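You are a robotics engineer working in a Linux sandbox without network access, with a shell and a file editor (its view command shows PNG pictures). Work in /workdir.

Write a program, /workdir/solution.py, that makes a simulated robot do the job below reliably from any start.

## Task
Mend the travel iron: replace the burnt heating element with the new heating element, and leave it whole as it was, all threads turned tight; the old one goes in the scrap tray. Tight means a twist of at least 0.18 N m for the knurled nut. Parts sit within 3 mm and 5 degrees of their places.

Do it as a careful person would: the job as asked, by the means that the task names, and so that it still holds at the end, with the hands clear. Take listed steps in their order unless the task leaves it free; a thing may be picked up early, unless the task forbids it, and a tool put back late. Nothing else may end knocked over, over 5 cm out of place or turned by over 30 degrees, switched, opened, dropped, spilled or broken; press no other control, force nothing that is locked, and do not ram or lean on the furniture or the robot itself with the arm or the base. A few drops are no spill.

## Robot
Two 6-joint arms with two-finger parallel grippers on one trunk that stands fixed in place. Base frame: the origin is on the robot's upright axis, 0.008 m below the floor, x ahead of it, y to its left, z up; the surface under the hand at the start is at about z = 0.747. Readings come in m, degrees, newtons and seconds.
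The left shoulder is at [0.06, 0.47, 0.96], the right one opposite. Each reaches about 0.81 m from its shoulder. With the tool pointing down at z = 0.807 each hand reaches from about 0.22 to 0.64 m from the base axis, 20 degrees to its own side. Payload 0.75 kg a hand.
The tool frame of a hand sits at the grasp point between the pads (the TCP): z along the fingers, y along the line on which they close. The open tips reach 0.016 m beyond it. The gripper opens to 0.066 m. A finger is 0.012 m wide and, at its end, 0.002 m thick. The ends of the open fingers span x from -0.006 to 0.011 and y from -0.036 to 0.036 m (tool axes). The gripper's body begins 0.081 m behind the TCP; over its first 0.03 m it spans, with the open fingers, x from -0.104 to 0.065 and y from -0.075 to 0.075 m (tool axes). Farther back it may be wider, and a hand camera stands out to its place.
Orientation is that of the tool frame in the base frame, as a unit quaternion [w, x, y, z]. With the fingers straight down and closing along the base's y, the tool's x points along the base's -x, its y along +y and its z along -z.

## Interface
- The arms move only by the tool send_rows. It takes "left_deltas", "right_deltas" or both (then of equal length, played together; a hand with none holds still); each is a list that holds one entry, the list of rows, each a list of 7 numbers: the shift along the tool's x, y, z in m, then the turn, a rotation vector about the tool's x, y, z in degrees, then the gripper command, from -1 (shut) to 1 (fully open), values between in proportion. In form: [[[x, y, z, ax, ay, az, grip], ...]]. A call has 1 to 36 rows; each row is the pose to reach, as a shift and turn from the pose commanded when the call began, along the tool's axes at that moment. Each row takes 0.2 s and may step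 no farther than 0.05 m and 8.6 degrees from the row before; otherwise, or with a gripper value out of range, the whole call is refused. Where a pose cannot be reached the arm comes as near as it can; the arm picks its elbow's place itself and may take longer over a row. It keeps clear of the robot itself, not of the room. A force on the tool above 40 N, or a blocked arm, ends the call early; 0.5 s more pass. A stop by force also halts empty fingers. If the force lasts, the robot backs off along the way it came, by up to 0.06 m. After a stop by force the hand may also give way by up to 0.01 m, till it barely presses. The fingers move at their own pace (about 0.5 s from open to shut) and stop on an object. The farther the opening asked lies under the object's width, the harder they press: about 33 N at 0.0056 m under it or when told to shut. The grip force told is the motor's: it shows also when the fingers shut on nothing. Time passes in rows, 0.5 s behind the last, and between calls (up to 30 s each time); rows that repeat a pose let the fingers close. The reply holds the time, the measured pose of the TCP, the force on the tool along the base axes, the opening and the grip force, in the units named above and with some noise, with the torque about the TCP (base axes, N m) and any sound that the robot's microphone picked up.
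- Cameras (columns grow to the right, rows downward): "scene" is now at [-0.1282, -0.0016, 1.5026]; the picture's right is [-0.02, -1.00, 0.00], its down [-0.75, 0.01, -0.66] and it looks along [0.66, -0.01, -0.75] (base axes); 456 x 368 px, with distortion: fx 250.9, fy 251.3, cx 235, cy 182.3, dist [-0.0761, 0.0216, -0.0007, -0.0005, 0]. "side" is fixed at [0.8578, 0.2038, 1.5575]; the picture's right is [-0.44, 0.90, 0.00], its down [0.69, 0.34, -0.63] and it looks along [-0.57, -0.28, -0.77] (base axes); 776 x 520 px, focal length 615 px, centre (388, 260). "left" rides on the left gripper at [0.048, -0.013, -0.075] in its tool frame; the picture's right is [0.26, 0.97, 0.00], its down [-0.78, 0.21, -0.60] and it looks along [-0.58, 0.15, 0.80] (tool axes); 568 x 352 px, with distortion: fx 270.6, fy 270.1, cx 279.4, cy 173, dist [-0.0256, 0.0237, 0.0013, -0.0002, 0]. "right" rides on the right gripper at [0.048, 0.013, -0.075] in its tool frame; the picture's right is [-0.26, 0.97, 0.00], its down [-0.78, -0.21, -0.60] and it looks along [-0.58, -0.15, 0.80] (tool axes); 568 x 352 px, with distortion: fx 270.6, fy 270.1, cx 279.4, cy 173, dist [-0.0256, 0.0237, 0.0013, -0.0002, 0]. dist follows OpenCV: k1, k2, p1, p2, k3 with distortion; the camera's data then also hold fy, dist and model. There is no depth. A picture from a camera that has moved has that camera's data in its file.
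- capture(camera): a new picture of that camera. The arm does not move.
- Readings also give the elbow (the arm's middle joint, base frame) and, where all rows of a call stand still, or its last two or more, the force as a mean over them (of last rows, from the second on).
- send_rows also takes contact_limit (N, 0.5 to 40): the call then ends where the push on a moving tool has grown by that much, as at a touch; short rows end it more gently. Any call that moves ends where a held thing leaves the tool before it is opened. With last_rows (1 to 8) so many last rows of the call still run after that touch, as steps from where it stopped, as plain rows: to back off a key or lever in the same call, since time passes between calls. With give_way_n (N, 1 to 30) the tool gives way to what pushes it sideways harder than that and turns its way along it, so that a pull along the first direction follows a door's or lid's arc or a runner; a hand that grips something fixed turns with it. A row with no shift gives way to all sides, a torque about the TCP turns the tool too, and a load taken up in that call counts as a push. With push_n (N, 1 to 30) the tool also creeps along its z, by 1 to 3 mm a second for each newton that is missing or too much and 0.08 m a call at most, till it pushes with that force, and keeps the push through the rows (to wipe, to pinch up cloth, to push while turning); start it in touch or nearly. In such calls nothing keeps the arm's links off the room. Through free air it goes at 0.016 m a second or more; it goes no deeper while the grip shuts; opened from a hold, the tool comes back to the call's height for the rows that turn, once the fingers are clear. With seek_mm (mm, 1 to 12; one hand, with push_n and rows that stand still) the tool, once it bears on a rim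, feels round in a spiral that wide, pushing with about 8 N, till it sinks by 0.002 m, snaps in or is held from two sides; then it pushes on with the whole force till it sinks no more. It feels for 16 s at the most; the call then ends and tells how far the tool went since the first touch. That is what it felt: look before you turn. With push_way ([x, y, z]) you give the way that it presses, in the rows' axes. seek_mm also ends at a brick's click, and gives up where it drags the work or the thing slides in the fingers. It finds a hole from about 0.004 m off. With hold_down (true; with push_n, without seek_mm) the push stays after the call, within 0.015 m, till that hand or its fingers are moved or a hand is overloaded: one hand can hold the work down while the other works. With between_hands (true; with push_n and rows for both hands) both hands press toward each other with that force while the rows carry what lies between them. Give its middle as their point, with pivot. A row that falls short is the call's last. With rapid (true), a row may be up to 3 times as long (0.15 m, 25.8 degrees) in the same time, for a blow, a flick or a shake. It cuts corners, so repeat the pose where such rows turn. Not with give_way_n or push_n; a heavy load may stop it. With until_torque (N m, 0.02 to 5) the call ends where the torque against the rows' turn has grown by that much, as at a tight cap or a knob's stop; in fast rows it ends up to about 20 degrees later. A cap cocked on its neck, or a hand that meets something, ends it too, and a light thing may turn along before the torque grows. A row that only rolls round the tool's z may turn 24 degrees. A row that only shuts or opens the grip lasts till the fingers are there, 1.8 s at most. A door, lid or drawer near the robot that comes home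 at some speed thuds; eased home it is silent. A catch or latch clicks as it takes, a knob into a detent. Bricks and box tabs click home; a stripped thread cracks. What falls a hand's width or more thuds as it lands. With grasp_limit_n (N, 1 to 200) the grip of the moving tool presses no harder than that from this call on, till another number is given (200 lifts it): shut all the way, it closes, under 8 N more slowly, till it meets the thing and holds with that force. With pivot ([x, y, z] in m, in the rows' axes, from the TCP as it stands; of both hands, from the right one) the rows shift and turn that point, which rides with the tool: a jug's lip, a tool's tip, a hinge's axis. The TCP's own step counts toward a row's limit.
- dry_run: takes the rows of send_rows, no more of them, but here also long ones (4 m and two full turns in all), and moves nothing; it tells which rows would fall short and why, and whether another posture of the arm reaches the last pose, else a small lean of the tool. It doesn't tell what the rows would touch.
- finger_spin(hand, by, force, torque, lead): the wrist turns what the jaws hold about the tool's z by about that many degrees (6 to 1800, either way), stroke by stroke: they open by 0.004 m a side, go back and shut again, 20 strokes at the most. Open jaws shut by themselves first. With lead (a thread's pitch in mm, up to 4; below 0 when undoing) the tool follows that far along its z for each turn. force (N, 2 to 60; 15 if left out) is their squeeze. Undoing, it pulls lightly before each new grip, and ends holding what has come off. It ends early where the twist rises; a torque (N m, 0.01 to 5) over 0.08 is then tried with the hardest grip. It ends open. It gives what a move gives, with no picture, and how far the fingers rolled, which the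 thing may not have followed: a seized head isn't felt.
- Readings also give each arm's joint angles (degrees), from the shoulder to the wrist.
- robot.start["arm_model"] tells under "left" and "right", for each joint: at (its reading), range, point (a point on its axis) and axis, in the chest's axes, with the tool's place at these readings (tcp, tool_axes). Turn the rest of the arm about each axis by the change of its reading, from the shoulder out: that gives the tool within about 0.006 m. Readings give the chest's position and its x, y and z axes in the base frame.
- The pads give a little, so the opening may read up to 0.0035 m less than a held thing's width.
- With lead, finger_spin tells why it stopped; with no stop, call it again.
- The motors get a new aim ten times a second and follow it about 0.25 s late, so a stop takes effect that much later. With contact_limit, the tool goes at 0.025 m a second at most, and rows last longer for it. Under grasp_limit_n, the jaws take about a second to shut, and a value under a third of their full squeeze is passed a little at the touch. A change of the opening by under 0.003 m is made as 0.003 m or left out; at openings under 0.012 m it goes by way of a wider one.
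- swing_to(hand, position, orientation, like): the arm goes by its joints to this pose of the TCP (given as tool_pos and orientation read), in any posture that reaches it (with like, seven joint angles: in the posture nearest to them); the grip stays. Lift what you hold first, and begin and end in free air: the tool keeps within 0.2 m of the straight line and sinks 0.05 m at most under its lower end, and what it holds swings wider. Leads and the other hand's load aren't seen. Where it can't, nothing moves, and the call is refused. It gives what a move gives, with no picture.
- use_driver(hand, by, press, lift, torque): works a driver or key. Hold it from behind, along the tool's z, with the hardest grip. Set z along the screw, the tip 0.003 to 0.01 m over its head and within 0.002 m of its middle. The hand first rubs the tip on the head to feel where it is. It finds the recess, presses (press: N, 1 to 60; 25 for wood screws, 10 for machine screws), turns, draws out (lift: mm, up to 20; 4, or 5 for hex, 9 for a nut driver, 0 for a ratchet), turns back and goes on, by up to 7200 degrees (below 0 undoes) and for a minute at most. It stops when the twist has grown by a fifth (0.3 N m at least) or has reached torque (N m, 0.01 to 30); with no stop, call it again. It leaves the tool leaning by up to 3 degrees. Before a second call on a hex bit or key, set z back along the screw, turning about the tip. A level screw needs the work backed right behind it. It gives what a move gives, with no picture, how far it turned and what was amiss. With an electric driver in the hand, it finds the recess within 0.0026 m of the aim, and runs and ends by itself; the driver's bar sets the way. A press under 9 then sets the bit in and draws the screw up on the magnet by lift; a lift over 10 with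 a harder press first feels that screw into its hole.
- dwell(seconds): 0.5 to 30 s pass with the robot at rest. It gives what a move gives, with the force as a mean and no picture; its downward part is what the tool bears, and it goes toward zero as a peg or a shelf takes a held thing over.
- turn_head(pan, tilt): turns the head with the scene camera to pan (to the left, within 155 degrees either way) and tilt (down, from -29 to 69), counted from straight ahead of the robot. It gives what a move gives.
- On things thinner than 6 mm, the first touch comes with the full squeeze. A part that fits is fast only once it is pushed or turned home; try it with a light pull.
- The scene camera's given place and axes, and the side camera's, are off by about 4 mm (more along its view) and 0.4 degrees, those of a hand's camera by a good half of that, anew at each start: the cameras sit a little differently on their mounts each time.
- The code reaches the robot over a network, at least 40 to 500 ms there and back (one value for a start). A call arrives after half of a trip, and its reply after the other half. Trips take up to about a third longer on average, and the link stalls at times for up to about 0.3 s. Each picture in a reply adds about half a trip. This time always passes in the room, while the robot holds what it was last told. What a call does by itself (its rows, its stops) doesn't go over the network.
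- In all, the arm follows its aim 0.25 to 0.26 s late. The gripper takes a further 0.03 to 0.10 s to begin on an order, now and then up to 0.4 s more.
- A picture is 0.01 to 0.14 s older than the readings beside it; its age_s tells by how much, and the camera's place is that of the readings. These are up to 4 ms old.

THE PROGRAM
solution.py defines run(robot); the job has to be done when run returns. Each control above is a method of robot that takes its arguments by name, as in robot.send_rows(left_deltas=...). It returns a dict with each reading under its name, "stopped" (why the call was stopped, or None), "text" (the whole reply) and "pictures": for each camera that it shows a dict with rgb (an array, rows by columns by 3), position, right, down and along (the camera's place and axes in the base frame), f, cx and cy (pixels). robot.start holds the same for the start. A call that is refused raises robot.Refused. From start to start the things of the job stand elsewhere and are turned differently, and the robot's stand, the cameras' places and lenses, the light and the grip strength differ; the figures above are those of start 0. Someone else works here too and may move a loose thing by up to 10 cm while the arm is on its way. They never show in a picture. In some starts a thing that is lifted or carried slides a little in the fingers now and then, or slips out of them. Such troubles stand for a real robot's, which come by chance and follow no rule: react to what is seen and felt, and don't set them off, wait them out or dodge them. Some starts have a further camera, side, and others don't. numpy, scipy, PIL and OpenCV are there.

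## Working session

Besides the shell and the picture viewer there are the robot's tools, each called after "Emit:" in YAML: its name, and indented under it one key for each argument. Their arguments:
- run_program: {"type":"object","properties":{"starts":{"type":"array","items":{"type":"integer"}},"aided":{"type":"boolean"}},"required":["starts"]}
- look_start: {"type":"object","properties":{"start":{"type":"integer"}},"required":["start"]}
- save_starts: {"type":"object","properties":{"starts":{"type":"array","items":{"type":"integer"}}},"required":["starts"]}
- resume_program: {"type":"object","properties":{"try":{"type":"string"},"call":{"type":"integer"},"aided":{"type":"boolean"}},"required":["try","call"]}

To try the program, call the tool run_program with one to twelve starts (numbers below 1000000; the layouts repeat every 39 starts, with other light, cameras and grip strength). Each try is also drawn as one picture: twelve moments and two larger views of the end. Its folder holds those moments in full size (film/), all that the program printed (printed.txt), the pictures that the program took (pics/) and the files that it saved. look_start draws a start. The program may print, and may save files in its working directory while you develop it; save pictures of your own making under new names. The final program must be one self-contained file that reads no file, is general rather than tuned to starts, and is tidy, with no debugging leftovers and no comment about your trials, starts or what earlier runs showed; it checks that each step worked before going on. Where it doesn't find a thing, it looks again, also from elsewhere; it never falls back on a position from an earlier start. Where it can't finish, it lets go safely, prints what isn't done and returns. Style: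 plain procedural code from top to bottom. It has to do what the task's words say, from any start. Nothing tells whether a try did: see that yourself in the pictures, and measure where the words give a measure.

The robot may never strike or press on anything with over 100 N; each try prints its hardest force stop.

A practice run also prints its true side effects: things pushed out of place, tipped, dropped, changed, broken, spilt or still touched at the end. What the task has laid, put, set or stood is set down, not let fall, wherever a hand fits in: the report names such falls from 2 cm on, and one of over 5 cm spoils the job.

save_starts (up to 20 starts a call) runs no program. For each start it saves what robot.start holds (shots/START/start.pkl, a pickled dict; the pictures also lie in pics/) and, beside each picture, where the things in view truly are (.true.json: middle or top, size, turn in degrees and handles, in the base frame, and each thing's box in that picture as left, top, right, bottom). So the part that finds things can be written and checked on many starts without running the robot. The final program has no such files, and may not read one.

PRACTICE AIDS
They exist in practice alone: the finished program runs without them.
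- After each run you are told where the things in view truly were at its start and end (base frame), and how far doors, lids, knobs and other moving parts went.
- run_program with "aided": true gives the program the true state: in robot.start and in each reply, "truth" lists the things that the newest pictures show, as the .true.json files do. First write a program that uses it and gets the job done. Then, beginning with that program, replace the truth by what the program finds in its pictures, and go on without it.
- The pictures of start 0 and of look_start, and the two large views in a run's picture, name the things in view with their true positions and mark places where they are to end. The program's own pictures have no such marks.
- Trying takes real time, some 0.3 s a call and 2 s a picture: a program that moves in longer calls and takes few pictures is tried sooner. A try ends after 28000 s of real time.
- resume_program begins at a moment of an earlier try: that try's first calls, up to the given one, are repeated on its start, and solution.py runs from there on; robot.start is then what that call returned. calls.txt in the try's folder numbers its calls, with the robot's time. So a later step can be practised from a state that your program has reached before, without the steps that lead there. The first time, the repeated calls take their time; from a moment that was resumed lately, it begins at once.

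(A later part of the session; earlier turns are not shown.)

```bash
cd /workdir && cat src/h_handling.py
```

```text
# ---------------------------------------------------------------- handling

# How high over its seat a part is when it meets the pins' tips.
ENTRY = {"burnt element": 0.045, "new element": 0.045, "hood": 0.029, "nut": 0.015, "handle": 0.0135}
SNUG, TIGHT = 0.12, 0.29  # N m; tight is 0.18 and a margin for the friction in the wrist.
SWING = 150  # How far the wrist rolls to either side of its middle.


def go_to(cell, arm, pose):
    """Go to the pose with the other arm out of the way; an empty hand opens."""
    go_home(cell, other_arm(cell, arm))
    if not arm.held:
        arm.grip = WIDEST
    travel(cell, arm, pose)


def look_from(cell, arm, pose, name):
    go_to(cell, arm, pose)
    locate(cell, arm, name)


def look_at(cell, arm, name, spin):
    look_from(cell, arm, vantage(cell, arm, middle_of(cell, name), 0.22, spin), name)


def touch_table(cell, arm):
    """Set the fingertips on bare table. Gives the joints' readings there."""
    grasp = grasps(cell, "nut")[0]
    pose = parking_place(cell, arm, "nut", grasp) @ grasp
    go_to(cell, arm, raised(pose, 0.05))
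    arm.grip = 0.013
    glide(arm, raised(pose, 0.006), pace=0.005)
    touched, joints = touch_down(arm, 0.026), arm.joints
    glide(arm, raised(pose, 0.05), pace=0.01)
    if not touched:
        raise Trouble("the fingers don't find the table")
    return joints


def calibrate(cell, name):
    """Learn the arms' errors and the iron's size: with each hand, look at it from all sides and touch the table."""
    sightings, worker = [], nearest_arm(cell, middle_of(cell, name))
    for arm in (other_arm(cell, worker), worker):
        views = []
        for distance, spin in ((0.3, -40), (0.22, -130), (0.2, 0), (0.22, 130), (0.3, 50)):
            go_to(cell, arm, vantage(cell, arm, middle_of(cell, "nut"), distance, spin))
            views.append(hand_view(arm))
            pose = recognise(cell, views[-1], cell.stack)
            if pose is None:
                raise lose(cell, name, "the iron is not where it was")
            cell.poses.update(dict.fromkeys(cell.stack, pose))
            sightings.append((arm, arm.joints, inverse(views[-1].pose @ scaled(cell.size)) @ pose @ scaled(cell.size)))
        fit_mount(arm, views)
    fit_offsets(cell, sightings, [])
    map_table(cell, head_view(cell))
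    fit_offsets(cell, sightings, [(arm, touch_table(cell, arm)) for arm in cell.arms])


def grips(cell, arm, name, within):
    return arm.opening > 0.004 and abs(arm.opening - width_at(cell, name, inverse(arm.hold))) < within


def close_on(cell, arm, name):
    """Shut the fingers on a part. They square it and push it to their middle; the tall handle tips instead."""
    arm.heard = ""
    set_grip(arm, 0)
    arm.hold = inverse(where(arm)) @ cell.poses[name]
    if not grips(cell, arm, name, 0.004 if abs(arm.hold[1, 2]) < 0.15 else 0.009):
        raise lose(cell, name, f"the fingers missed the {name}")
    if by_rim(name, inverse(arm.hold)):
        arm.hold = TIPS @ turn("x", -np.degrees(arm.hold[1, 2])) @ inverse(TIPS) @ arm.hold
    else:
        off = apply(arm.hold, np.array([GRIPS[name][0], 0, GRIPS[name][1] + 0.01]) * cell.size)[1]
        arm.hold = turn("x", -np.degrees(off / 0.055) * (name == "handle")) @ shift(0, -off, 0) @ arm.hold


def take_hold(cell, arm, name, grasp):
    """Close the fingers on a part, after a last look at it."""
    def tool(height):
        return raised(cell.poses[name] @ grasp, height)

    planned = tool(0)
    look_from(cell, arm, hover(planned), name)
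    if tilt_of(inverse(planned) @ tool(0)) > 10:
        raise Trouble(f"the {name} doesn't lie as it seemed to")
    arm.grip = opening_for(cell, name, grasp)
    glide(arm, tool(0.03), pace=0.012)
    home_in(arm, tool(0.018), 0.001)
    cell.failed_grasps.append(grasp)
    if touch_down(arm, 0.018) and gap(tool(0), where(arm))[2] > 0.011:
        raise lose(cell, name, f"the fingers met something on their way to the {name}")
    close_on(cell, arm, name)
    cell.failed_grasps.clear()


def lift(cell, arm, name):
    """Lift the part in the fingers clear of the table or the pins. Gives a view of it."""
    height = 0.03
    if name in cell.stack:
        cell.stack.remove(name)
        height = ENTRY[name] * cell.size + 0.015 - height_over_seat(cell, arm)
    arm.held = name
    glide(arm, raised(meant(arm), height), pace=0.005)
    return see_load(cell, arm)


def height_over_seat(cell, arm):
    return (inverse(cell.poses["sole"]) @ where(arm) @ arm.hold)[2, 3]


def let_go(cell, arm):
    if arm.held:
        cell.poses[arm.held], arm.held = where(arm) @ arm.hold, None
    start = raised(meant(arm), gap(meant(arm), where(arm))[2])
    set_grip(arm, min(arm.opening + 0.02, WIDEST))
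    glide(arm, raised(start @ shift(0, 0, -0.025), 0.002), raised(start @ shift(0, 0, -0.03), 0.03), pace=0.01)
    set_grip(arm, WIDEST)


def set_down(cell, arm, place):
    """Lower the held part till its place bears it, and see where it has come to lie."""
    name = arm.held
    travel(cell, arm, raised(place, 0.025) @ inverse(arm.hold))
    see_load(cell, arm)
    glide(arm, *[raised(place, height) @ inverse(arm.hold) for height in (0.015, 0.004)], pace=0.004)
    touch_down(arm, 0.014)
    cell.fallen.discard(name)
    let_go(cell, arm)
    locate(cell, arm, name)


def park(cell, arm):
    set_down(cell, arm, parking_place(cell, arm, arm.held, inverse(arm.hold)))


def pick_up(cell, name, move):
    take_hold(cell, move.arm, name, move.grasp)
    lift(cell, move.arm, name)


def bring_in_reach(cell, name, goals):
    """Change hands on the table till one arm can carry the part to one of the goals. Gives that last move."""
    for _ in range(4):
        move = plan_move(cell, name, goals)
        if any(move.place is goal for goal in goals):
            return move
        pick_up(cell, name, move)
        set_down(cell, move.arm, move.place)
    raise Trouble(f"the {name} doesn't get within reach")


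def pull_handle(cell):
    """Pull the handle off its pins while the other hand holds the iron down. It pops, unless it was loose already."""
    worker, grasp, press = plan_pull(cell)
    helper = other_arm(cell, worker)
    take_hold(cell, worker, "handle", grasp)
    start, spot = meant(worker), cell.poses["sole"] @ press
    path = way_out(helper, spot)
    helper.grip, helper.heard = 0.008, ""
    travel(cell, helper, path[-1])
    try:
        glide(helper, *path[-2::-1], spot, pace=0.012)
        for pull in range(4, 33, 4):
            glide(helper, spot, push=helper.push + 3 * (helper.force[2] < min(pull + 8, 24)))
            glide(worker, raised(start, 0.003), push=-pull)
            height, held_down = height_over_seat(cell, worker), gap(spot, where(helper))[2] > -0.006
            LOG('pulled', pull, height * 1e3, gap(spot, where(helper))[:3] * 1e3)
            if "pop" in worker.heard + helper.heard or held_down and pull <= 12 and height > 0.007:
                lift(cell, worker, "handle")
                return worker
            if height > 0.012:
                break
        helper.barred.append(joints_for(helper.hand, spot))
        raise lose(cell, "handle", "the handle doesn't come off")
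    finally:
        glide(worker, meant(worker))
        glide(helper, spot)
        glide(helper, *path, pace=0.015)
        helper.grip = WIDEST
        go_home(cell, helper)


def over_stud(cell, arm, height, spin):
    """The tool's pose for a nut that high above its seat, spin degrees clockwise from the wrist's middle."""
    nut, grasp = raised(cell.poses["sole"], height), grasps(cell, "nut")[0]
    return nut @ turn("z", spin_of(arm, nut @ grasp) - spin) @ grasp


def go_to_nut(cell, spin):
    arm = nearest_arm(cell, middle_of(cell, "nut"))
    look_from(cell, arm, over_stud(cell, arm, 0.06, spin), "sole")
    arm.grip = opening_for(cell, "nut")
    glide(arm, over_stud(cell, arm, 0.028, spin), pace=0.012)
    return arm


def close_on_nut(cell, arm, spin):
    height = height_on_pins(cell, arm, "nut")
    home_in(arm, over_stud(cell, arm, max(height, 0.003), spin), 0.001)
    close_on(cell, arm, "nut")
    return height


def leave_nut(cell, arm):
    if arm.push:
        glide(arm, meant(arm))
    set_grip(arm, opening_for(cell, "nut"))
    glide(arm, raised(meant(arm), 0.02))
    renew_aim(arm)


def draw_near(cell, arm):
    """Slide the iron a little toward the shoulder by its nut: a stretched arm can't press and turn truly."""
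    start = where(arm)
    inward = turn("z", bearing(shoulder_of(arm) - start[:3, 3]))[:3, 0]
    glide(arm, shift(*0.013 * inward) @ meant(arm), pace=0.002)
    slide = shift(*gap(start, where(arm))[:2], 0)
    cell.poses.update({name: slide @ cell.poses[name] for name in cell.stack})
    leave_nut(cell, arm)


def grip_nut(cell, arm, spin):
    """With the open fingers over the nut, wind the wrist back, take a new grip and lean on it. Gives its height."""
    roll(arm, spin - spin_of(arm, meant(arm)), 23, np.eye(4))
    height = close_on_nut(cell, arm, spin)
    if arm.joints[2] < 42:
        draw_near(cell, arm)
        close_on_nut(cell, arm, spin)
    glide(arm, meant(arm), push=4)
    return height


def nut_comes_off(cell, arm):
    """Lift the nut if it follows a light pull, and see that the iron stays behind."""
    start, level = meant(arm), where(arm)[2, 3]
    glide(arm, raised(start, 0.009), pace=0.004)
    LOG('pull', 0, (where(arm)[2, 3] - level) * 1e3)
    if where(arm)[2, 3] > level + 0.004:
        view = lift(cell, arm, "nut")
        poses, _ = fit(cell, view, {part: cell.poses[part] for part in cell.stack}, LOOSE)
        LOG('clear', gap(poses["sole"], where(arm) @ arm.hold)[2] * 1e3)
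        if gap(poses["sole"], where(arm) @ arm.hold)[2] > 0.018:
            return True
        arm.held = None
        cell.stack.append("nut")
    glide(arm, start, pace=0.004)
    return False


def undo_nut(cell):
    """Unscrew the nut stroke by stroke. It may be free if it has risen far, rises no more or fell on the stud."""
    arm, heights = go_to_nut(cell, SWING), [0, 0]
    for stroke in range(18):
        heights.append(grip_nut(cell, arm, SWING))
        if stroke == 0 and "nut" in cell.fallen and nut_comes_off(cell, arm):
            return arm
        roll(arm, -15, 1.5)
        roll(arm, 15 - 2 * SWING, until_torque=SNUG)
        TRUE('nut', 'hood')
        if heights[-3] > np.clip(heights[-1] - 0.0005, 0.0025, 0.0045) and nut_comes_off(cell, arm):
            return arm
        leave_nut(cell, arm)
    raise Trouble("the nut doesn't come off")


def take_off(cell, name):
    if name in cell.stack and name != "hood":
        return park(cell, pull_handle(cell) if name == "handle" else undo_nut(cell))
    move = bring_in_reach(cell, name, [cell.poses["sole"]])
    pick_up(cell, name, move)
    park(cell, move.arm)


def in_tray(cell, name):
    find_tray(cell)
    return (np.abs(apply(inverse(cell.tray), middle_of(cell, name))) < [0.045, 0.035, 0.02]).all()


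def scrap(cell, name):
    """Lay the part in the middle of the scrap tray. One that has merely fallen into it is laid anew."""
    if in_tray(cell, name) and name not in cell.fallen:
        return
    foot = shift(-MIDDLES[name][0] * cell.size, 0, -0.012 * cell.size)
    off_beam = shift(np.clip(0.265 - cell.tray[0, 3], 0, 0.012), 0, 0)
    move = bring_in_reach(cell, name, [off_beam @ cell.tray @ turn("z", spin) @ foot for spin in (0, 180)])
    pick_up(cell, name, move)
    set_down(cell, move.arm, move.place)
    if not in_tray(cell, name):
        raise Trouble(f"the {name} has missed the scrap tray")


def over_seat(cell, arm, height):
    """The tool's pose that holds its part so high above the seat."""
    return cell.poses["sole"] @ shift(0, 0, height) @ inverse(arm.hold)


def enter_pins(cell, arm):
    """Lower the held part till the pins are in its holes, trying round about while it rests or tilts on a tip.

    Gives the trim with which it went in.
    """
    entry = ENTRY[arm.held] * cell.size
    for attempt in range(4 if arm.held == "handle" else 8):
        travel(cell, arm, over_seat(cell, arm, entry + 0.02))
        view = locate(cell, arm, "sole") if arm.held == "nut" else see_load(cell, arm)
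        if not view.shows_load:
            raise Trouble(f"the {arm.held} has slid in the fingers")
        cell.probes += 1
        aside = shift(*turn("z", 137 * cell.probes)[:3, 0] * 0.0014 * np.sqrt(attempt))
        trim = home_in(arm, aside @ over_seat(cell, arm, entry + 0.005), 0.0006)
        TRUE(arm.held, 'hood')
        pose = nudged(aside @ over_seat(cell, arm, entry - 0.004), trim)
        glide(arm, pose, pace=0.002)
        LOG('touched', round(entry * 1e3, 1), to_step(inverse(cell.poses["sole"]) @ where(arm) @ arm.hold) * MM)
        if entry < 0.02:
            glide(arm, raised(pose, -0.002), push=6)
        else:
            touch_down(arm, 0.004)
            see_load(cell, arm)
        LOG('entered', arm.held, attempt, round(entry * 1e3, 1), to_step(inverse(cell.poses["sole"]) @ where(arm) @ arm.hold) * MM)
        TRUE(arm.held, 'hood')
        height = height_over_seat(cell, arm)
        glide(arm, nudged(aside @ over_seat(cell, arm, height), trim), push=arm.push / 2)
        if height < entry - 0.0045 and tilt_of(where(arm) @ arm.hold) < 4:
            return trim
    raise Trouble(f"the {arm.held} doesn't go on")


def press_home(arm, pose):
    """Press harder and harder, till the fit snaps or the arm's force limit is near."""
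    for push in range(6, 40, 3):
        glide(arm, pose, push=push)
        if "snap" in arm.heard or length(arm.force) > 35:
            break
    glide(arm, pose)
    if "snap" not in arm.heard:
        raise Trouble(f"the {arm.held} doesn't snap home")


def put_on(cell, name):
    """Put a part on the iron's pins, unless it is on them already."""
    if name in cell.stack:
        return
    move = bring_in_reach(cell, name, [cell.poses["sole"]])
    arm, seated = move.arm, move.place @ move.grasp
    look_from(cell, arm, hover(seated), "sole")
    pick_up(cell, name, move)
    if name == "nut":
        arm.hold = arm.hold @ turn("z", -SWING - spin_of(arm, seated))
    trim = enter_pins(cell, arm)
    if name == "nut":
        roll(arm, 2 * SWING, until_torque=SNUG)
    elif name == "handle":
        press_home(arm, nudged(over_seat(cell, arm, 0.001), trim))
    else:
        glide(arm, nudged(over_seat(cell, arm, 0.007), trim), pace=0.003)
        touch_down(arm, 0.011)
    height = height_over_seat(cell, arm)
    LOG('height', name, height * 1e3)
    if height > 0.012:
        raise Trouble(f"the {name} doesn't reach its seat")
    let_go(cell, arm)
    cell.stack.append(name)
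    cell.poses[name] = raised(cell.poses["sole"], height if name == "nut" else 0)
    if height_on_pins(cell, arm, name) > (0.012 if name == "nut" else 0.004):
        cell.stack.remove(name)
        raise Trouble(f"the {name} is not down on its seat")
    TRUE(name, 'hood')


def wring(arm):
    """Turn the snug nut on by small steps, till it is well tight or the pads slide. Gives the highest torque."""
    glide(arm, meant(arm), push=7)
    torques = [0]
    for _ in range(22):
        roll(arm, 2, 1)
        TRUE('nut', 'hood')
        torques.append(arm.moment[2])
        if min(torques[-2:]) > TIGHT + 0.05:
            break
    return np.convolve(torques, [0.5, 0.5]).max()


def tighten(cell, name):
    """Run the nut down and turn it tight. Where it binds before it is down, turn it back."""
    put_on(cell, name)
    arm, snug = go_to_nut(cell, -SWING), False
    for _ in range(24):
        down = grip_nut(cell, arm, -SWING) < 0.003
        torque = 0
        if snug and down:
            LOG('CASE wring')
            torque = wring(arm)
            snug = torque > SNUG + 0.04
        else:
            snug = bool(roll(arm, 2 * SWING, until_torque=SNUG))
            TRUE(name, 'hood')
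        if snug and not down:
            roll(arm, -SWING - spin_of(arm, meant(arm)))
        leave_nut(cell, arm)
        if torque > TIGHT:
            return print(f"The nut is tight: {torque:.2f} N m at the wrist.")
    raise Trouble("the nut doesn't get tight")
```

```bash
cd /workdir && cat src/f_seeing.py src/d_vision.py
```

```text
# ---------------------------------------------------------------- seeing

# How far off a guess may be: shift and turn along the base axes or, in the hand, the tool's.
LEVEL = np.array([0.008, 0.008, 0.0002, 0.05, 0.05, 6])
LYING = np.array([0.008, 0.008, 0.0003, 0.2, 0.2, 6])
LOOSE = np.array([0.008, 0.008, 0.008, 6, 6, 6])
ON_PINS = np.array([0.0003, 0.0003, 0.004, 0, 0, 0])
IN_HAND = np.array([0.001, 0.0005, 0.0001, 0.05, 0.2, 1])
SLIDING = np.array([0.005, 0.0005, 0.004, 0.5, 10, 2])
# The share of its contours that a part must show where it is expected.
CONVINCING = {**dict.fromkeys(MODELS, 0.45), "sole": 0.39, "burnt element": 0.38}


def lose(cell, name, words):
    """Note that a part, or the iron with it, has to be searched for. Gives the trouble to raise."""
    cell.lost.add("sole" if name in cell.stack else name)
    return Trouble(words)


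def middle_of(cell, name, pose=None):
    return apply(cell.poses[name] if pose is None else pose, MIDDLES[name] * cell.size)


def fingers_seen(mount, opening):
    return [(FINGERS[side], inverse(mount) @ shift(0, side * opening / 2, 0)) for side in (1, -1)]


def parts_seen(cell, camera, poses):
    return [(MODELS[name], inverse(camera) @ pose @ scaled(cell.size)) for name, pose in poses.items()]


def hand_view(arm):
    """A new picture from the hand, with the camera's pose corrected."""
    view = make_view(arm.robot.capture(camera=arm.hand)["pictures"][arm.hand])
    arm.joints = joints_for(arm.hand, view.pose @ inverse(arm.stated_mount))
    view.pose, view.blinds = where(arm) @ arm.mount, fingers_seen(arm.mount, arm.opening)
    return view


def fit(cell, view, poses, spread, pivot=None, blurs=COARSE):
    """Fit parts, by name and guessed pose, as one body.

    Gives their poses and the share of contour found, which is nil if they would stick in the table.
    """
    if pivot is None:
        pivot = shift(*np.mean([middle_of(cell, *part) for part in poses.items()], 0))
    fixed = {name: cell.poses[name] for name in cell.stack if name not in poses}
    others = view.blinds + parts_seen(cell, view.pose, fixed)

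    def placed(x):
        change = pivot @ to_pose(x * spread) @ inverse(pivot)
        return {name: change @ pose for name, pose in poses.items()}

    x, (samples,) = align([view], lambda x: parts_seen(cell, view.pose, placed(x)) + others, blurs)
    weight = samples.weight * (samples.body < len(poses))
    for name, pose in placed(x).items():
        if name not in cell.stack and cloud(cell, name, pose)[:, 2].min() < cell.table - 0.02:
            return poses, 0
    return placed(x), weight @ samples.support / (weight.sum() + 3)


def lying(cell, name, spot, attitude):
    """The part's pose on the table, turned so, with its middle over the spot."""
    sized = attitude @ scaled(cell.size)
    lowest = apply(sized, MODELS[name].points)[:, 2].min()
    return shift(*(spot[:2] - apply(sized, MIDDLES[name])[:2]), cell.table - lowest) @ attitude


def settled(cell, name, pose):
    """The pose flat on the table that this one comes close to, or None."""
    for face in FACES[name]:
        rest = lying(cell, name, middle_of(cell, name, pose), turn("z", yaw_of(pose @ inverse(face))) @ face)
        if length(apply(rest - pose, MODELS[name].points)).max() < 0.005:
            return rest


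def clearly_better(name, share, plain_share):
    """Whether a freer fit beats the plain one. Glints on the nut's chamfer easily pass for a tilt."""
    return share > plain_share + (0.25 if name == "nut" and plain_share > CONVINCING[name] else 0.07)


def see_load(cell, arm):
    """Take a picture and find how the held part sits in the fingers. Gives the view."""
    view, name = hand_view(arm), arm.held
    fits = [fit(cell, view, {name: where(arm) @ arm.hold}, spread, where(arm) @ shift(0, 0, 0.008))
            for spread in (IN_HAND, SLIDING)]
    poses, share = fits[int(clearly_better(name, fits[1][1], fits[0][1]))]
    view.shows_load = share > CONVINCING[name]
    if view.shows_load:
        arm.hold = inverse(where(arm)) @ poses[name]
    view.blinds += parts_seen(cell, view.pose, poses)
    return view


def nearer(cell, view, name, pose, height):
    """The part's pose moved toward the camera till it is that much higher."""
    to_camera = view.pose[:3, 3] - middle_of(cell, name, pose)
    return shift(*to_camera * height / to_camera[2]) @ pose


def fit_loose(cell, view, name):
    """Fit a part that may lie any way. A coarse fit can stick to inner edges, so begin from several distances."""
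    guesses = [{name: nearer(cell, view, name, cell.poses[name], height)} for height in (0, 0.012, 0.024)]
    fits = [fit(cell, view, poses, LOOSE) for poses in guesses]
    fits += [fit(cell, view, poses, LOOSE, blurs=FINE) for poses in guesses[:1] + [poses for poses, _ in fits]]
    return max(fits, key=lambda found: found[1])


def locate(cell, arm, name):
    """Find a part with the hand's camera, from where the hand is. The iron is found as a whole."""
    view = see_load(cell, arm) if arm.held else hand_view(arm)
    if name in cell.stack:
        poses, share = fit(cell, view, {part: cell.poses[part] for part in cell.stack}, LEVEL)
    else:
        poses, share = fit_loose(cell, view, name)
        for rest in (settled(cell, name, cell.poses[name]), settled(cell, name, poses[name])):
            if rest is not None:
                level, level_share = fit(cell, view, {name: rest}, LYING)
                if not clearly_better(name, share, level_share):
                    poses, share = level, level_share
                    break
    if share < CONVINCING[name]:
        raise lose(cell, name, f"the {name} is not where it was")
    cell.poses.update(poses)
    return view


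def height_on_pins(cell, arm, name):
    """See how high over its seat the topmost part of the iron stands."""
    view = locate(cell, arm, "sole")
    poses, share = fit(cell, view, {name: cell.poses[name]}, ON_PINS)
    if share < CONVINCING[name]:
        cell.stack.remove(name)
        raise lose(cell, name, f"the {name} is not on the iron")
    height = gap(cell.poses["sole"], poses[name])[2]
    cell.poses[name] = raised(cell.poses["sole"], height if height > 0.002 else 0)
    LOG('on pins', name, height * 1e3)
    return height


def fit_mount(arm, views):
    """Find how the camera truly sits on the hand, from the outlines of the open fingers."""
    def mount(x):
        return arm.stated_mount @ to_pose(x * [0.002, 0.002, 0.003, 0.25, 0.25, 0.25])

    x, _ = align(views, lambda x: fingers_seen(mount(x), WIDEST))
    arm.mount = mount(x)


def fit_offsets(cell, sightings, touches):
    """Find the joints' offsets and the iron's size and place.

    Sightings are (arm, joints, the iron's pose in the camera if its size were 1), touches of the table (arm, joints).
    A sighting that is at odds with the rest is struck out.
    """
    middle, guess = shift(0, 0, 0.04), cell.poses["sole"]
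    guess = shift(*guess[:2, 3], cell.table) @ turn("z", yaw_of(guess))

    def unpack(x):
        offsets = dict(zip(HANDS, x[:12].reshape(2, 6) * [1, 0.5, 0.7, 2, 2, 2.5]))
        return offsets, 1 + 0.06 * x[12], nudged(guess, [*x[13:16] * 0.015, 0, 0, x[16] * 10])

    def misses(x):
        offsets, size, iron = unpack(x)
        seen = [gap(iron @ middle, tool_at(arm.hand, joints + offsets[arm.hand]) @ arm.mount
                    @ scaled(size) @ pose @ scaled(1 / size) @ middle) / [0.0005, 0.0005, 0.0006, 0.25, 0.25, 0.25]
                for arm, joints, pose in sightings]
        felt = [gap(iron, tool_at(arm.hand, joints + offsets[arm.hand]) @ TIPS)[2] / 0.0002 for arm, joints in touches]
        return np.r_[np.ravel(seen), felt]

    x = least_squares(lambda x: np.r_[misses(x), x], np.zeros(17), loss="soft_l1", f_scale=2).x
    sighted = np.abs(misses(x))[:6 * len(sightings)]
    if sighted.max() > 6 and len(sightings) > 8:
        del sightings[sighted.argmax() // 6]
        return fit_offsets(cell, sightings, touches)
    if np.abs(misses(x)).max() > 10:
        raise Trouble("the measures of the iron disagree")
    offsets, cell.size, iron = unpack(x)
    for arm in cell.arms:
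        arm.offsets = offsets[arm.hand]
    cell.table = iron[2, 3]
    cell.poses.update({name: iron for name in cell.stack})


# ---------------------------------------------------------------- pictures

# From how many pixels away an edge draws a contour, round by round of a fit.
COARSE, FINE = (10, 6, 4, 2, 1.5, 1), (3, 2, 1.5, 1)


def make_view(picture):
    """A picture with its camera's pose (as read) and lens."""
    pose = shift(*picture["position"])
    axes = np.array([picture["right"], picture["down"], picture["along"]], float).T
    pose[:3, :3] = Rotation.from_matrix(axes).as_matrix()
    rgb = np.asarray(picture["rgb"], np.float32)
    lens = np.array([[picture["f"], 0, picture["cx"]], [0, picture.get("fy", picture["f"]), picture["cy"]], [0, 0, 1]])
    return Record(pose=pose, rgb=cv2.GaussianBlur(rgb, (0, 0), 0.6), lens=lens,
                  dist=np.array(picture.get("dist", np.zeros(5)), float))


def to_pixels(view, points):
    """Project points that are given in the camera's frame."""
    x, y = (points[..., i] / np.maximum(points[..., 2], 0.005) for i in (0, 1))
    k1, k2, p1, p2, k3 = view.dist
    rr = np.minimum(x * x + y * y, 3)
    gain = 1 + rr * (k1 + rr * (k2 + rr * k3))
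    bent = np.stack([x * gain + 2 * p1 * x * y + p2 * (rr + 2 * x * x),
                     y * gain + p1 * (rr + 2 * y * y) + 2 * p2 * x * y], -1)
    return bent * view.lens.diagonal()[:2] + view.lens[:2, 2] - 0.5


def on_level(view, pixels, height):
    """Where the rays through these pixels meet a level plane."""
    flat = cv2.undistortPoints(np.array(pixels, float).reshape(-1, 1, 2) + 0.5, view.lens, view.dist)[:, 0]
    rays = np.c_[flat, np.ones(len(flat))] @ view.pose[:3, :3].T
    return view.pose[:3, 3] + rays * ((height - view.pose[2, 3]) / np.minimum(rays[:, 2:], -1e-3))


def in_picture(view, pixels, margin=3):
    return ((pixels > margin) & (pixels < np.array(view.rgb.shape[1::-1]) - 1 - margin)).all(-1)


def tint(rgb):
    """Log brightness, redness and blueness: their differences don't depend on the light's colour."""
    r, g, b = np.moveaxis(np.log(rgb + 8), -1, 0)
    return np.stack([(r + g + b) / 3, r - g, b - g], -1)


def cast_rays(rays, bodies):
    """Depth and material along each ray (x/z, y/z). Bodies are (model, pose in the camera's frame)."""
    corners = np.vstack([apply(pose, model.points)[model.faces] for model, pose in bodies])
    stuff = np.concatenate([model.stuff for model, _ in bodies])
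    flat = corners[..., :2] / np.maximum(corners[..., 2:], 0.003)
    a, b = flat[:, 1] - flat[:, 0], flat[:, 2] - flat[:, 0]
    area = a[:, 0] * b[:, 1] - a[:, 1] * b[:, 0]
    front = np.flatnonzero((area < -1e-12) & (corners[..., 2] > 0.003).all(1))
    low, high = flat[front].min(1).astype(np.float32).T, flat[front].max(1).astype(np.float32).T
    x, y = rays.astype(np.float32).T[..., None]
    ray, face = np.nonzero((x >= low[0]) & (x <= high[0]) & (y >= low[1]) & (y <= high[1]))
    face = front[face]
    d = rays[ray] - flat[face, 0]
    u = (d[:, 0] * b[face, 1] - d[:, 1] * b[face, 0]) / area[face]
    v = (a[face, 0] * d[:, 1] - a[face, 1] * d[:, 0]) / area[face]
    shares = np.c_[1 - u - v, u, v]
    nearness = (shares / corners[face, :, 2]).sum(1)
    order = np.argsort(nearness)
    order = order[shares[order].min(1) >= 0]
    depth, seen = np.full(len(rays), 9.0), np.zeros(len(rays), int)
    depth[ray[order]], seen[ray[order]] = 1 / nearness[order], stuff[face[order]]
    return depth, seen


def contours(view, bodies):
    """Sample the visible contours of the bodies."""
    clouds = [apply(pose, model.points) for model, pose in bodies]
    starts = np.cumsum([0] + [len(c) for c in clouds])
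    points, ends = np.vstack(clouds), []
    for (model, pose), start in zip(bodies, starts):
        sight = inverse(pose)[:3, 3] - model.points[model.edges].mean(1)
        facing = np.einsum("esk,ek->es", model.sides, sight) > 0
        ends.append(model.edges[(facing.sum(1) == 1) | (model.creased & facing.any(1))] + start)
    ends = np.vstack(ends)
    ends = ends[(points[ends, 2] > 0.01).all(1)]
    span = length(np.diff(to_pixels(view, points[ends]), axis=1)[:, 0]).clip(1e-6, 600) / 5
    counts = np.ceil(span).astype(int)
    edge = np.repeat(np.arange(len(ends)), counts)
    share = ((np.arange(len(edge)) - (np.cumsum(counts) - counts)[edge] + 0.5) / counts[edge])[:, None]
    a, b = points[ends[edge, 0]], points[ends[edge, 1]]
    spot = a + share * (b - a)
    keep = np.flatnonzero(in_picture(view, to_pixels(view, spot)) & (span[edge] > 0.05))
    spot, onward = spot[keep], (spot + 0.01 * (b - a))[keep]
    pixel = to_pixels(view, spot)
    normal = (to_pixels(view, onward) - pixel)[:, ::-1] * [1, -1]
    normal /= length(normal)[:, None] + 1e-12
    rays = spot[:, :2] / spot[:, 2:]
    depth, seen = cast_rays(np.vstack([rays - 0.001 * normal, rays + 0.001 * normal]), bodies)
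    shown = depth.reshape(2, -1).max(0) > spot[:, 2] - 0.0006
    keep = keep[shown]
    return Record(ends=ends[edge[keep]], share=share[keep], weight=(span / counts)[edge[keep]], pixel=pixel[shown],
                  normal=normal[shown], stuff=seen.reshape(2, -1).T[shown],
                  body=np.searchsorted(starts, ends[edge[keep], 0], "right") - 1)


def find_edges(view, samples, reach):
    """Offsets of the picture's edges across each sample, and how well each fits the two materials."""
    steps = np.arange(-reach - 3, reach + 4)
    tangent = samples.normal[:, ::-1] * [1, -1]
    line = samples.pixel[:, None] + steps[:, None] * samples.normal[:, None]
    profile = np.mean([cv2.remap(view.rgb, (line + side * tangent[:, None]).astype(np.float32), None,
                                 cv2.INTER_LINEAR, borderMode=cv2.BORDER_REPLICATE) for side in (-1.2, 0, 1.2)], 0)
    change = profile[:, 2:] - profile[:, :-2]
    slope = length(change - 0.6 * change.mean(-1, keepdims=True))
    before, here, after = slope[:, 1:-3], slope[:, 2:-2], slope[:, 3:-1]
    peak = (here > before) & (here >= after)
    offset = steps[3:-3] + np.where(peak, 0.5 * (before - after) / np.minimum(before - 2 * here + after, -1e-6), 0)
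    tints = tint(profile)
    ground = length((tints[:, :, None] - TABLE_TINT - TINTS[:3])[..., 1:]).argmin(-1)
    glare = (tints[..., 0] > 5) & (tints[..., 2] > -0.6)
    sides = samples.stuff.T[..., None]
    stuff = np.where(glare & (sides == STUFF.brass), STUFF.cream, np.where(sides == STUFF.table, ground, sides))
    near, far = stuff[0, :, 1:-5], stuff[1, :, 5:-1]
    expected, variance = TINTS[far] - TINTS[near], TINT_SPREADS[far] ** 2 + TINT_SPREADS[near] ** 2
    distinct = np.sqrt((expected ** 2 / variance).sum(-1))
    agreement = ((tints[:, 5:-1] - tints[:, 1:-5]) * expected / variance).sum(-1) / (distinct + 1e-6)
    likeness = 1 / (1 + np.exp(np.clip(-4 * np.minimum(distinct, 1.5) * (agreement - 0.15 * distinct), -30, 30)))
    contrast = here / (0.035 * profile[:, 3:-3].mean(-1) + 2.5)
    return offset, peak * likeness * contrast ** 2 / (1 + contrast ** 2)


def sample_pixels(view, bodies, samples):
    points = np.vstack([apply(pose, model.points) for model, pose in bodies])
    a, b = points[samples.ends[:, 0]], points[samples.ends[:, 1]]
    return to_pixels(view, a + samples.share * (b - a))


def align(views, arrange, blurs=COARSE):
    """Fit six unknowns, counted in their own standard deviations, to the edges in the views.

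    arrange gives the bodies for any values of them. Gives the values and, for
    each view, the contour samples with how well each one lies on an edge.
    """
    x = np.zeros(6)
    for blur in blurs:
        bodies, varied = arrange(x), [arrange(x + nudge) for nudge in 0.01 * np.eye(6)]
        found = [contours(view, bodies) for view in views]
        for view, s in zip(views, found):
            s.offset, s.fit = find_edges(view, s, int(3 * blur + 2)) if len(s.pixel) else np.zeros((2, 0, 1))
            s.slope = np.stack([((sample_pixels(view, v, s) - s.pixel) * s.normal).sum(1) * 100 for v in varied], 1)
        step = np.zeros(6)
        for width in np.linspace(blur, 0.7 * blur, 6):
            information, pull = np.eye(6), -x
            for s in found:
                near = s.fit * np.exp(-0.5 * ((s.offset - (s.slope @ step)[:, None]) / width) ** 2)
                s.support = near.sum(1) / (near.sum(1) + 0.15)
                trust = s.weight * s.support / (1 + width ** 2)
                information += s.slope.T @ (s.slope * trust[:, None])
                pull = pull + s.slope.T @ (trust * (near * s.offset).sum(1) / (near.sum(1) + 1e-9))
            step = np.linalg.solve(information, pull)
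        x = x + step
    return x, found
```

```bash
cd /workdir && cat src/a_geometry.py src/b_mesh.py | grep -v '^$' | head -170; cat dev/lib.py dev/mshow.py dev/tr.sh dev/sum.sh
```

```text
"""Mend the travel iron: swap its burnt heating element for the new one.
The iron is a stack on the three pins of its sole plate: element, hood, knurled
nut, handle. The arms' readings are too rough for these fits, so every part is
located by laying the contours of a model over the hand cameras' pictures.
Poses are 4 x 4 matrices in metres; angles are in degrees.
"""
from contextlib import suppress
from itertools import cycle, islice, product
from types import SimpleNamespace as Record
import cv2
import numpy as np
from scipy.optimize import least_squares
from scipy.spatial import cKDTree
from scipy.spatial.transform import Rotation
UP = np.array([0.0, 0.0, 1.0])
HANDS = ("left", "right")
class Trouble(Exception):
    """A step could not be done."""
# ---------------------------------------------------------------- poses
def shift(x, y, z):
    pose = np.eye(4)
    pose[:3, 3] = x, y, z
    return pose
def turn(axis, angle):
    """A turn about the x, y or z axis."""
    i, j = {"x": (1, 2), "y": (2, 0), "z": (0, 1)}[axis]
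    c, s = np.cos(np.radians(angle)), np.sin(np.radians(angle))
    pose = np.eye(4)
    pose[i, i], pose[i, j], pose[j, i], pose[j, j] = c, -s, s, c
    return pose
def to_pose(step):
    """The pose given by a shift and a rotation vector."""
    pose = shift(*step[:3])
    pose[:3, :3] = cv2.Rodrigues(np.radians(np.asarray(step[3:6], float)))[0]
    return pose
def to_step(pose):
    return np.r_[pose[:3, 3], Rotation.from_matrix(pose[:3, :3]).as_rotvec(degrees=True)]
def inverse(pose):
    return np.linalg.inv(pose)
def scaled(size):
    return np.diag([size, size, size, 1.0])
def apply(pose, points):
    return np.asarray(points) @ pose[:3, :3].T + pose[:3, 3]
def length(vectors):
    return np.linalg.norm(vectors, axis=-1)
def bearing(vector):
    return np.degrees(np.arctan2(vector[1], vector[0]))
def yaw_of(pose):
    return bearing(pose[:2, 0])
def tilt_of(pose):
    return np.degrees(np.arccos(np.clip(pose[2, 2], -1, 1)))
def raised(pose, height):
    return shift(0, 0, height) @ pose
def gap(pose, goal):
    """Shift and turn from pose to goal, along the base axes."""
    return np.r_[goal[:3, 3] - pose[:3, 3], to_step(goal @ inverse(pose))[3:]]
def nudged(pose, step):
    """The pose after a shift, and a turn about its own origin, along the base axes."""
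    return shift(*pose[:3, 3]) @ to_pose(step) @ shift(*-pose[:3, 3]) @ pose
# ---------------------------------------------------------------- models
def mesh(*solids):
    """Join solids, each (material, rings in mm[, rings that show as creases])."""
    points, faces, face_stuff, edges, sides, creased = [], [], [], [], [], []
    for stuff, rings, *creases in solids:
        rings = np.array(rings, float) / 1000
        m, n = rings.shape[:2]
        index = sum(map(len, points)) + np.arange(m * n).reshape(m, n)
        onward, ahead = np.roll(index, -1, 1), np.roll(rings, -1, 1)
        points += [rings.reshape(-1, 3), rings[[0, -1]].mean(1)]
        hubs = np.repeat(index.max() + np.array([[1], [2]]), n, 1)
        for corners in ((index[:-1], onward[:-1], onward[1:]), (index[:-1], onward[1:], index[1:]),
                        (onward[0], index[0], hubs[0]), (index[-1], onward[-1], hubs[1])):
            faces.append(np.stack(corners, -1).reshape(-1, 3))
            face_stuff += [list(COLOURS).index(stuff)] * len(faces[-1])
        caps = np.cross(rings, ahead).sum(1, keepdims=True).repeat(n, 1)
        walls = np.cross(ahead[1:] - rings[:-1], rings[1:] - ahead[:-1])
        normals = np.concatenate([-caps[:1], walls, caps[-1:]])
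        edges += [np.stack([index, onward], -1), np.stack([index[:-1], index[1:]], -1)]
        sides += [np.stack([normals[:-1], normals[1:]], 2), np.stack([walls, np.roll(walls, 1, 1)], 2)]
        creased += [np.repeat(np.isin(np.arange(m), creases), n), np.zeros((m - 1) * n, bool)]
    return Record(points=np.vstack(points), faces=np.vstack(faces), stuff=np.array(face_stuff),
                  edges=np.vstack([e.reshape(-1, 2) for e in edges]), creased=np.concatenate(creased),
                  sides=np.vstack([s.reshape(-1, 2, 3) for s in sides]))
def lathe(x, y, profile, corners=20):
    """Rings about an upright axis, from (radius, z) pairs."""
    a = np.arange(corners) * 2 * np.pi / corners
    return np.array([np.c_[x + r * np.cos(a), y + r * np.sin(a), np.full(corners, z)] for r, z in profile])
def rounded_box(x0, x1, y0, y1, radius, z, corners=4):
    a = np.linspace(0, np.pi / 2, corners)
    hubs = [(x1 - radius, y1 - radius), (x0 + radius, y1 - radius),
            (x0 + radius, y0 + radius), (x1 - radius, y0 + radius)]
    return np.vstack([np.c_[x + radius * np.cos(a + i * np.pi / 2), y + radius * np.sin(a + i * np.pi / 2),
                            np.full(corners, z)] for i, (x, y) in enumerate(hubs)])
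def flank(heel, nose, half, z, belly, power, waist, tip, corner):
    """The right half of a flat-iron outline, from the heel to the nose."""
    rear, front = np.linspace(heel + corner, belly, 4)[:-1], np.linspace(belly, nose, 14)
    rear_half = half * (1 - waist * ((belly - rear) / (belly - heel)) ** 2)
    front_half = half - (half - tip) * ((front - belly) / (nose - belly)) ** power
    x = np.r_[heel, rear, front]
    return np.c_[x, -np.r_[rear_half[0] - corner, rear_half, front_half], np.full(len(x), z)]
def outline(*shape):
    side = flank(*shape)
    return np.vstack([side, side[::-1] * [1, -1, 1]])
def tube(path, radius):
    along = np.gradient(path, axis=0)
    across = np.cross(UP, along / length(along)[:, None])
    a = np.arange(10)[:, None] * np.pi / 5
    return [p + radius * (np.cos(a) * side + np.sin(a) * UP) for p, side in zip(path, across)]
import sys,glob,json,os,pickle,time
sys.path.insert(0,'/workdir/dev')
for f in sorted(glob.glob('/workdir/src/*.py')): exec(compile(open(f).read(),f,'exec'))
from pack import load
np.set_printoptions(precision=3,suppress=True,linewidth=200)
def wrap(a): return (a+180)%360-180
def loadlog(path):
    L=pickle.load(open(path,'rb'))
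    for e in L:
        if 'pic' in e: e['pic']['rgb']=cv2.imdecode(e['pic']['rgb'],1)
    return L
def tool(r,h):
    T=shift(*r[h+'_tool_pos']); q=r[h+'_orientation']; T[:3,:3]=Rotation.from_quat([*q[1:],q[0]]).as_matrix(); return T
def draw(view,s,k=1.0,crop=None,text=''):
    H,W=view.rgb.shape[:2]; x,y,w=crop or (W/2,H/2,W); ow,oh=int(568*k),int(352*k); z=ow/w
    im=cv2.warpAffine(np.clip(view.rgb[:,:,::-1],0,255).astype(np.uint8),np.array([[z,0,ow/2-z*x],[0,z,oh/2-z*y]]),(ow,oh),flags=cv2.INTER_CUBIC)
    if s is not None:
        sup=getattr(s,'support',np.ones(len(s.pixel)))
        for p,u in zip(s.pixel,sup):
            cv2.circle(im,tuple(np.round((z*(p-[x,y])+[ow/2,oh/2])*16).astype(int).tolist()),14,(0,255,255) if u>0.5 else(255,0,255),-1,cv2.LINE_AA,4)
    cv2.putText(im,text,(4,14),0,0.45,(255,255,255),1)
    return im
def grid(ims,n,f='/tmp/z.png'):
    ims=list(ims)
    while len(ims)%n: ims.append(ims[0]*0)
    cv2.imwrite(f,np.vstack([np.hstack(ims[i:i+n]) for i in range(0,len(ims),n)]))
NAMES={'travel iron sole plate':('sole',17,28.5,.18),'travel iron hood':('hood',17,29,.177),'knurled nut':('nut',0,48.5,.026),'travel iron handle':('handle',4.6,74.6,.128),'new heating element':('new element',11.85,18.75,.1397),'burnt heating element':('burnt element',11.85,18.75,.1397)}
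def true_poses(truth,k=None):
    T={t['name']:t for t in truth}; out={}
    if k is None: so=T['travel iron sole plate']; k=(so['size'][0]+so['size'][1])/0.27
    for n,t in T.items():
        if n in NAMES:
            a,x,z,_=NAMES[n]; out[a]=shift(*t['centre'])@turn('z',t['yaw'])@shift(-x*k/1000,0,-z*k/1000)
    return out,k
def all_views(pattern='02*',old=True):
    """yields tag, view (pose, blinds set), poses, size"""
    if old:
        cache={}
        for e in pickle.load(open('/workdir/data/views.pkl','rb')):
            if e['run'] not in cache: cache={e['run']:loadlog(e['run']+'/log.pkl')}
            v=make_view(cache[e['run']][e['i']]['pic']); v.blinds=fingers_seen(e['mount'],e['opening'])
            yield '%s:%d'%(e['run'][14:],e['i']),v,{n:v.pose@p for n,p in e['poses'].items()},e['k']
    for r in sorted(glob.glob('/workdir/runs/'+pattern)):
        for i,e in enumerate(loadlog(r+'/log.pkl')):
            fs=[f for f in e['fits'] if f['score']>0.5 and not f.get('quiet')]
            if fs:
                f=fs[-1]; yield '%s:%d'%(r[14:],i),view_of(e,f),f['poses'],f['size']
def view_of(e,f):
    v=make_view(e['pic']); v.pose=f['camera']; v.blinds=[({**MODELS,**FINGERS}[k],P) for k,P in f['blinds']]; return v
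def centre_px(v,f):
    n=list(f['poses'])[-1]; return to_pixels(v,apply(inverse(f['camera'])@f['poses'][n],MIDDLES[n]*f['size']))
# usage: mshow.py scale ncols run/idx[:fit][@w] ...
import sys,subprocess,cv2,numpy as np
ims=[]
for a in sys.argv[3:]:
    r,i=a.split('/'); subprocess.run(['python3','/workdir/dev/show.py',r.replace('_','_start'),sys.argv[1],'1',i]); ims.append(cv2.imread('/tmp/z.png'))
n=int(sys.argv[2])
while len(ims)%n: ims.append(ims[0]*0)
cv2.imwrite('/tmp/z.png',np.vstack([np.hstack(ims[i:i+n]) for i in range(0,len(ims),n)]))
#!/bin/bash
# tr.sh run from to [all]
awk -v a=$2 -v b=$3 '$1>=a && $1<=b' /workdir/runs/$1/trace.txt | if [ -z "$4" ]; then grep -v '^[0-9]*    \. .*[0-9]  $'; else cat; fi | sed 's/burnt element/bur/g; s/new element/new/g; s/  */ /g; s/ron sole plate/sole/; s/send_ //' | cut -c1-170
#!/bin/bash
for r in /workdir/runs/$1*; do echo "== $(basename $r) $(tail -1 $r/trace.txt | cut -c1-60)"; grep -h "TROUBLE\|REFUSED" $r/trace.txt | cut -c1-130 | head -${2:-6}; grep -h " entered " $r/trace.txt | sed 's/ element//' | awk '{printf "%s%s ", $3,$4}'; echo; done
```

```bash
cd /workdir && cat dev/trace.py dev/build.py; ls runs | tail -30; ls runs/050_start862
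```

```text
import pickle as _pk, time as _tm
np.set_printoptions(precision=1,suppress=True,linewidth=200)
_T=dict(pics=[],n=0,last=None,truth=None,f=open('trace.txt','w'))
def LOG(*a): print(_T['n'],*a,file=_T['f'],flush=True)
def wrap(a): return (a+180)%360-180
def LOGP(*a): pass
MM=np.array([1e3,1e3,1e3,1,1,1])
def TRUE(*names):
    for t in _T['truth'] or []:
        if any(n.split()[0] in t['name'] for n in names): LOG('  true',t['name'][-14:],t['centre'],t['yaw'],t['tilt'],t['foot_top_z'])
class _Robot:
    def __init__(s,r): s.r=r; s.start=r.start; s.Refused=r.Refused
    def __getattr__(s,n):
        def f(**kw):
            
            try: r=getattr(s.r,n)(**kw)
            except s.Refused as e: LOG('REFUSED',n,e); raise
            _T['n']+=1; _T['truth']=r.get('truth')
            if n=='capture':
                p=dict(r['pictures'][kw['camera']]); p['rgb']=cv2.imencode('.png',p['rgb'])[1]
                _T['pics'].append(dict(pic=p,cam=kw['camera'],n=_T['n'],truth=r.get('truth'),fits=[]))
            elif n not in('dry_run','turn_head'):
                h=kw.get('hand') or ('left' if 'left_deltas' in kw else 'right')
                LOG('   .',n[:5],h[0],'t%.0f'%r['t'],np.array(r[h+'_tool_pos'])*1e3,'q5',r[h+'_joint angles'][6],'F',r[h+'_force'],'Mz',r[h+'_moment'][2],'op%.1f'%(r[h+'_opening']*1e3),r[h+'_finger_force'],'STOP '+r['stopped'] if r['stopped'] else '','HEARD '+r['heard'] if r.get('heard') else '')
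            return r
        return f
def _wrap():
    G=globals()
    def deco(n,after):
        o=G[n]
        def f(*a,**k):
            r=o(*a,**k); after(r,*a,**k); return r
        G[n]=f
    def a_fit(r,cell,view,poses,spread,pivot=None,blurs=None):
        n=list(poses)[0]; m=shift(*MIDDLES[n]*cell.size)
        if not _T.get('quiet'): LOG(' fit',len(_T['pics'])-1,'+'.join(poses),'%.2f'%r[1],gap(poses[n]@m,r[0][n]@m)*MM,'tilt%.1f'%tilt_of(r[0][n]),*['ERR %s %.0f t%d'%((apply(r[0][n],MIDDLES[n]*cell.size)-t['centre'])*1e3,wrap(yaw_of(r[0][n])-t['yaw']),t['tilt']) for t in _T['truth'] or [] if n.split()[0] in t['name']])
        _T['pics'][-1]['fits'].append(dict(guess=dict(poses),poses=r[0],score=r[1],size=cell.size,camera=view.pose,spread=spread,quiet=_T.get('quiet'),blinds=[([k for k,v in {**MODELS,**FINGERS}.items() if v is m][0],p) for m,p in view.blinds]))
    deco('fit',a_fit)
    rec=G['recognise']
    def recognise(*a):
        _T['quiet']=True
        try: return rec(*a)
        finally: _T['quiet']=False
    G['recognise']=recognise
    deco('home_in',lambda r,arm,pose,within:LOG(' home_in miss',gap(where(arm),pose)*MM,'trim',r*MM,'q',arm.joints))
    deco('fit_offsets',lambda r,cell,*s:LOG(' calib size %.4f table %.4f'%(cell.size,cell.table),*[a.offsets for a in cell.arms]))
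    def step(n):
        o=G[n]
        def f(*a,**k):
            LOG(n,*[x if isinstance(x,str) else getattr(x,'hand','') for x in a])
            return o(*a,**k)
        G[n]=f
    for n in 'find_tray search take_hold lift set_down park pull_handle undo_nut recover insert'.split():
        if n in G: step(n)
    _T['states']={}
    def top(i,o):
        def f(cell,name):
            st=Record(**{k:v for k,v in vars(cell).items() if k!='robot'}); st.arms=[Record(**{k:v for k,v in vars(a).items() if k!='robot'}) for a in cell.arms]
            _T['states'][_T['n']]=_pk.dumps((i,st)); _pk.dump(_T['states'],open('states.pkl','wb'))
            LOG('STEP',i,o.__name__,name)
            try: return o(cell,name)
            except Trouble as e: LOG('TROUBLE',e); raise
        return f
    G['STEPS']=[(w,top(i,o),n) for i,(w,o,n) in enumerate(G['STEPS'])]
    if '_RESUME' in G:
        import zlib,base64
        i,st=_pk.loads(zlib.decompress(base64.b64decode(_RESUME[1]))); G['STEPS']=G['STEPS'][i:_RESUME[2]]; _T['n']=_RESUME[0]
        def begin(robot):
            st.robot=robot
            for a in st.arms: a.robot=robot; a.barred=getattr(a,'barred',[])
            return st
        G['begin']=begin
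    o=G['run']
    def run(robot):
        t=_tm.time(); c=_tm.process_time()
        try: o(_Robot(robot))
        finally:
            LOG('END wall %.0f cpu %.0f pics %d'%(_tm.time()-t,_tm.process_time()-c,len(_T['pics']))); _pk.dump(_T['pics'],open('log.pkl','wb'))
    G['run']=run
_wrap()
# build.py [extra files] [resume=RUN:CALL[:endstep]]
import glob,sys,pickle,zlib,base64
s=''.join(open(f).read() for f in sorted(glob.glob('/workdir/src/*.py')))
import re
if len(sys.argv)==1: s=re.sub(r'(?m)^ *(LOG|LOGP|TRUE)\(.*\n','',s)
for a in sys.argv[1:]:
    if a.startswith('resume='):
        r,n,*e=a[7:].split(':'); st=pickle.load(open(f'/workdir/runs/{r}/states.pkl','rb'))[int(n)]
        s+='\n_RESUME=(%s,%r,%s)\n'%(n,base64.b64encode(zlib.compress(st)),e[0] if e else None)
for f in sys.argv[1:]:
    if not f.startswith('resume='): s+='\n'+open(f).read()
open('/workdir/solution.py','w').write(s.rstrip()+'\n')
compile(s,'solution.py','exec'); print(len(s.splitlines()),'lines')
import dis,builtins
code=compile(s,'solution.py','exec'); stored={i.argval for i in dis.get_instructions(code) if i.opname=='STORE_NAME'}; used=set()
def walk(c):
    used.update(i.argval for i in dis.get_instructions(c) if i.opname in('LOAD_GLOBAL','LOAD_NAME'))
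    for k in c.co_consts:
        if hasattr(k,'co_code'): walk(k)
walk(code); print('undefined',used-stored-set(dir(builtins))-{'_RESUME'},'unused',stored-used-{'run','__doc__'})
048_start839
048_start840
048_start841
048_start842
048_start843
049_start844
049_start845
049_start846
049_start847
049_start848
049_start849
049_start850
049_start851
049_start852
049_start853
049_start854
049_start855
050_start856
050_start857
050_start858
050_start859
050_start860
050_start861
050_start862
050_start863
050_start864
050_start865
050_start868
050_start874
051_start861
calls.txt
film
film.png
log.pkl
pics
printed.txt
solution.py
states.pkl
trace.txt
```

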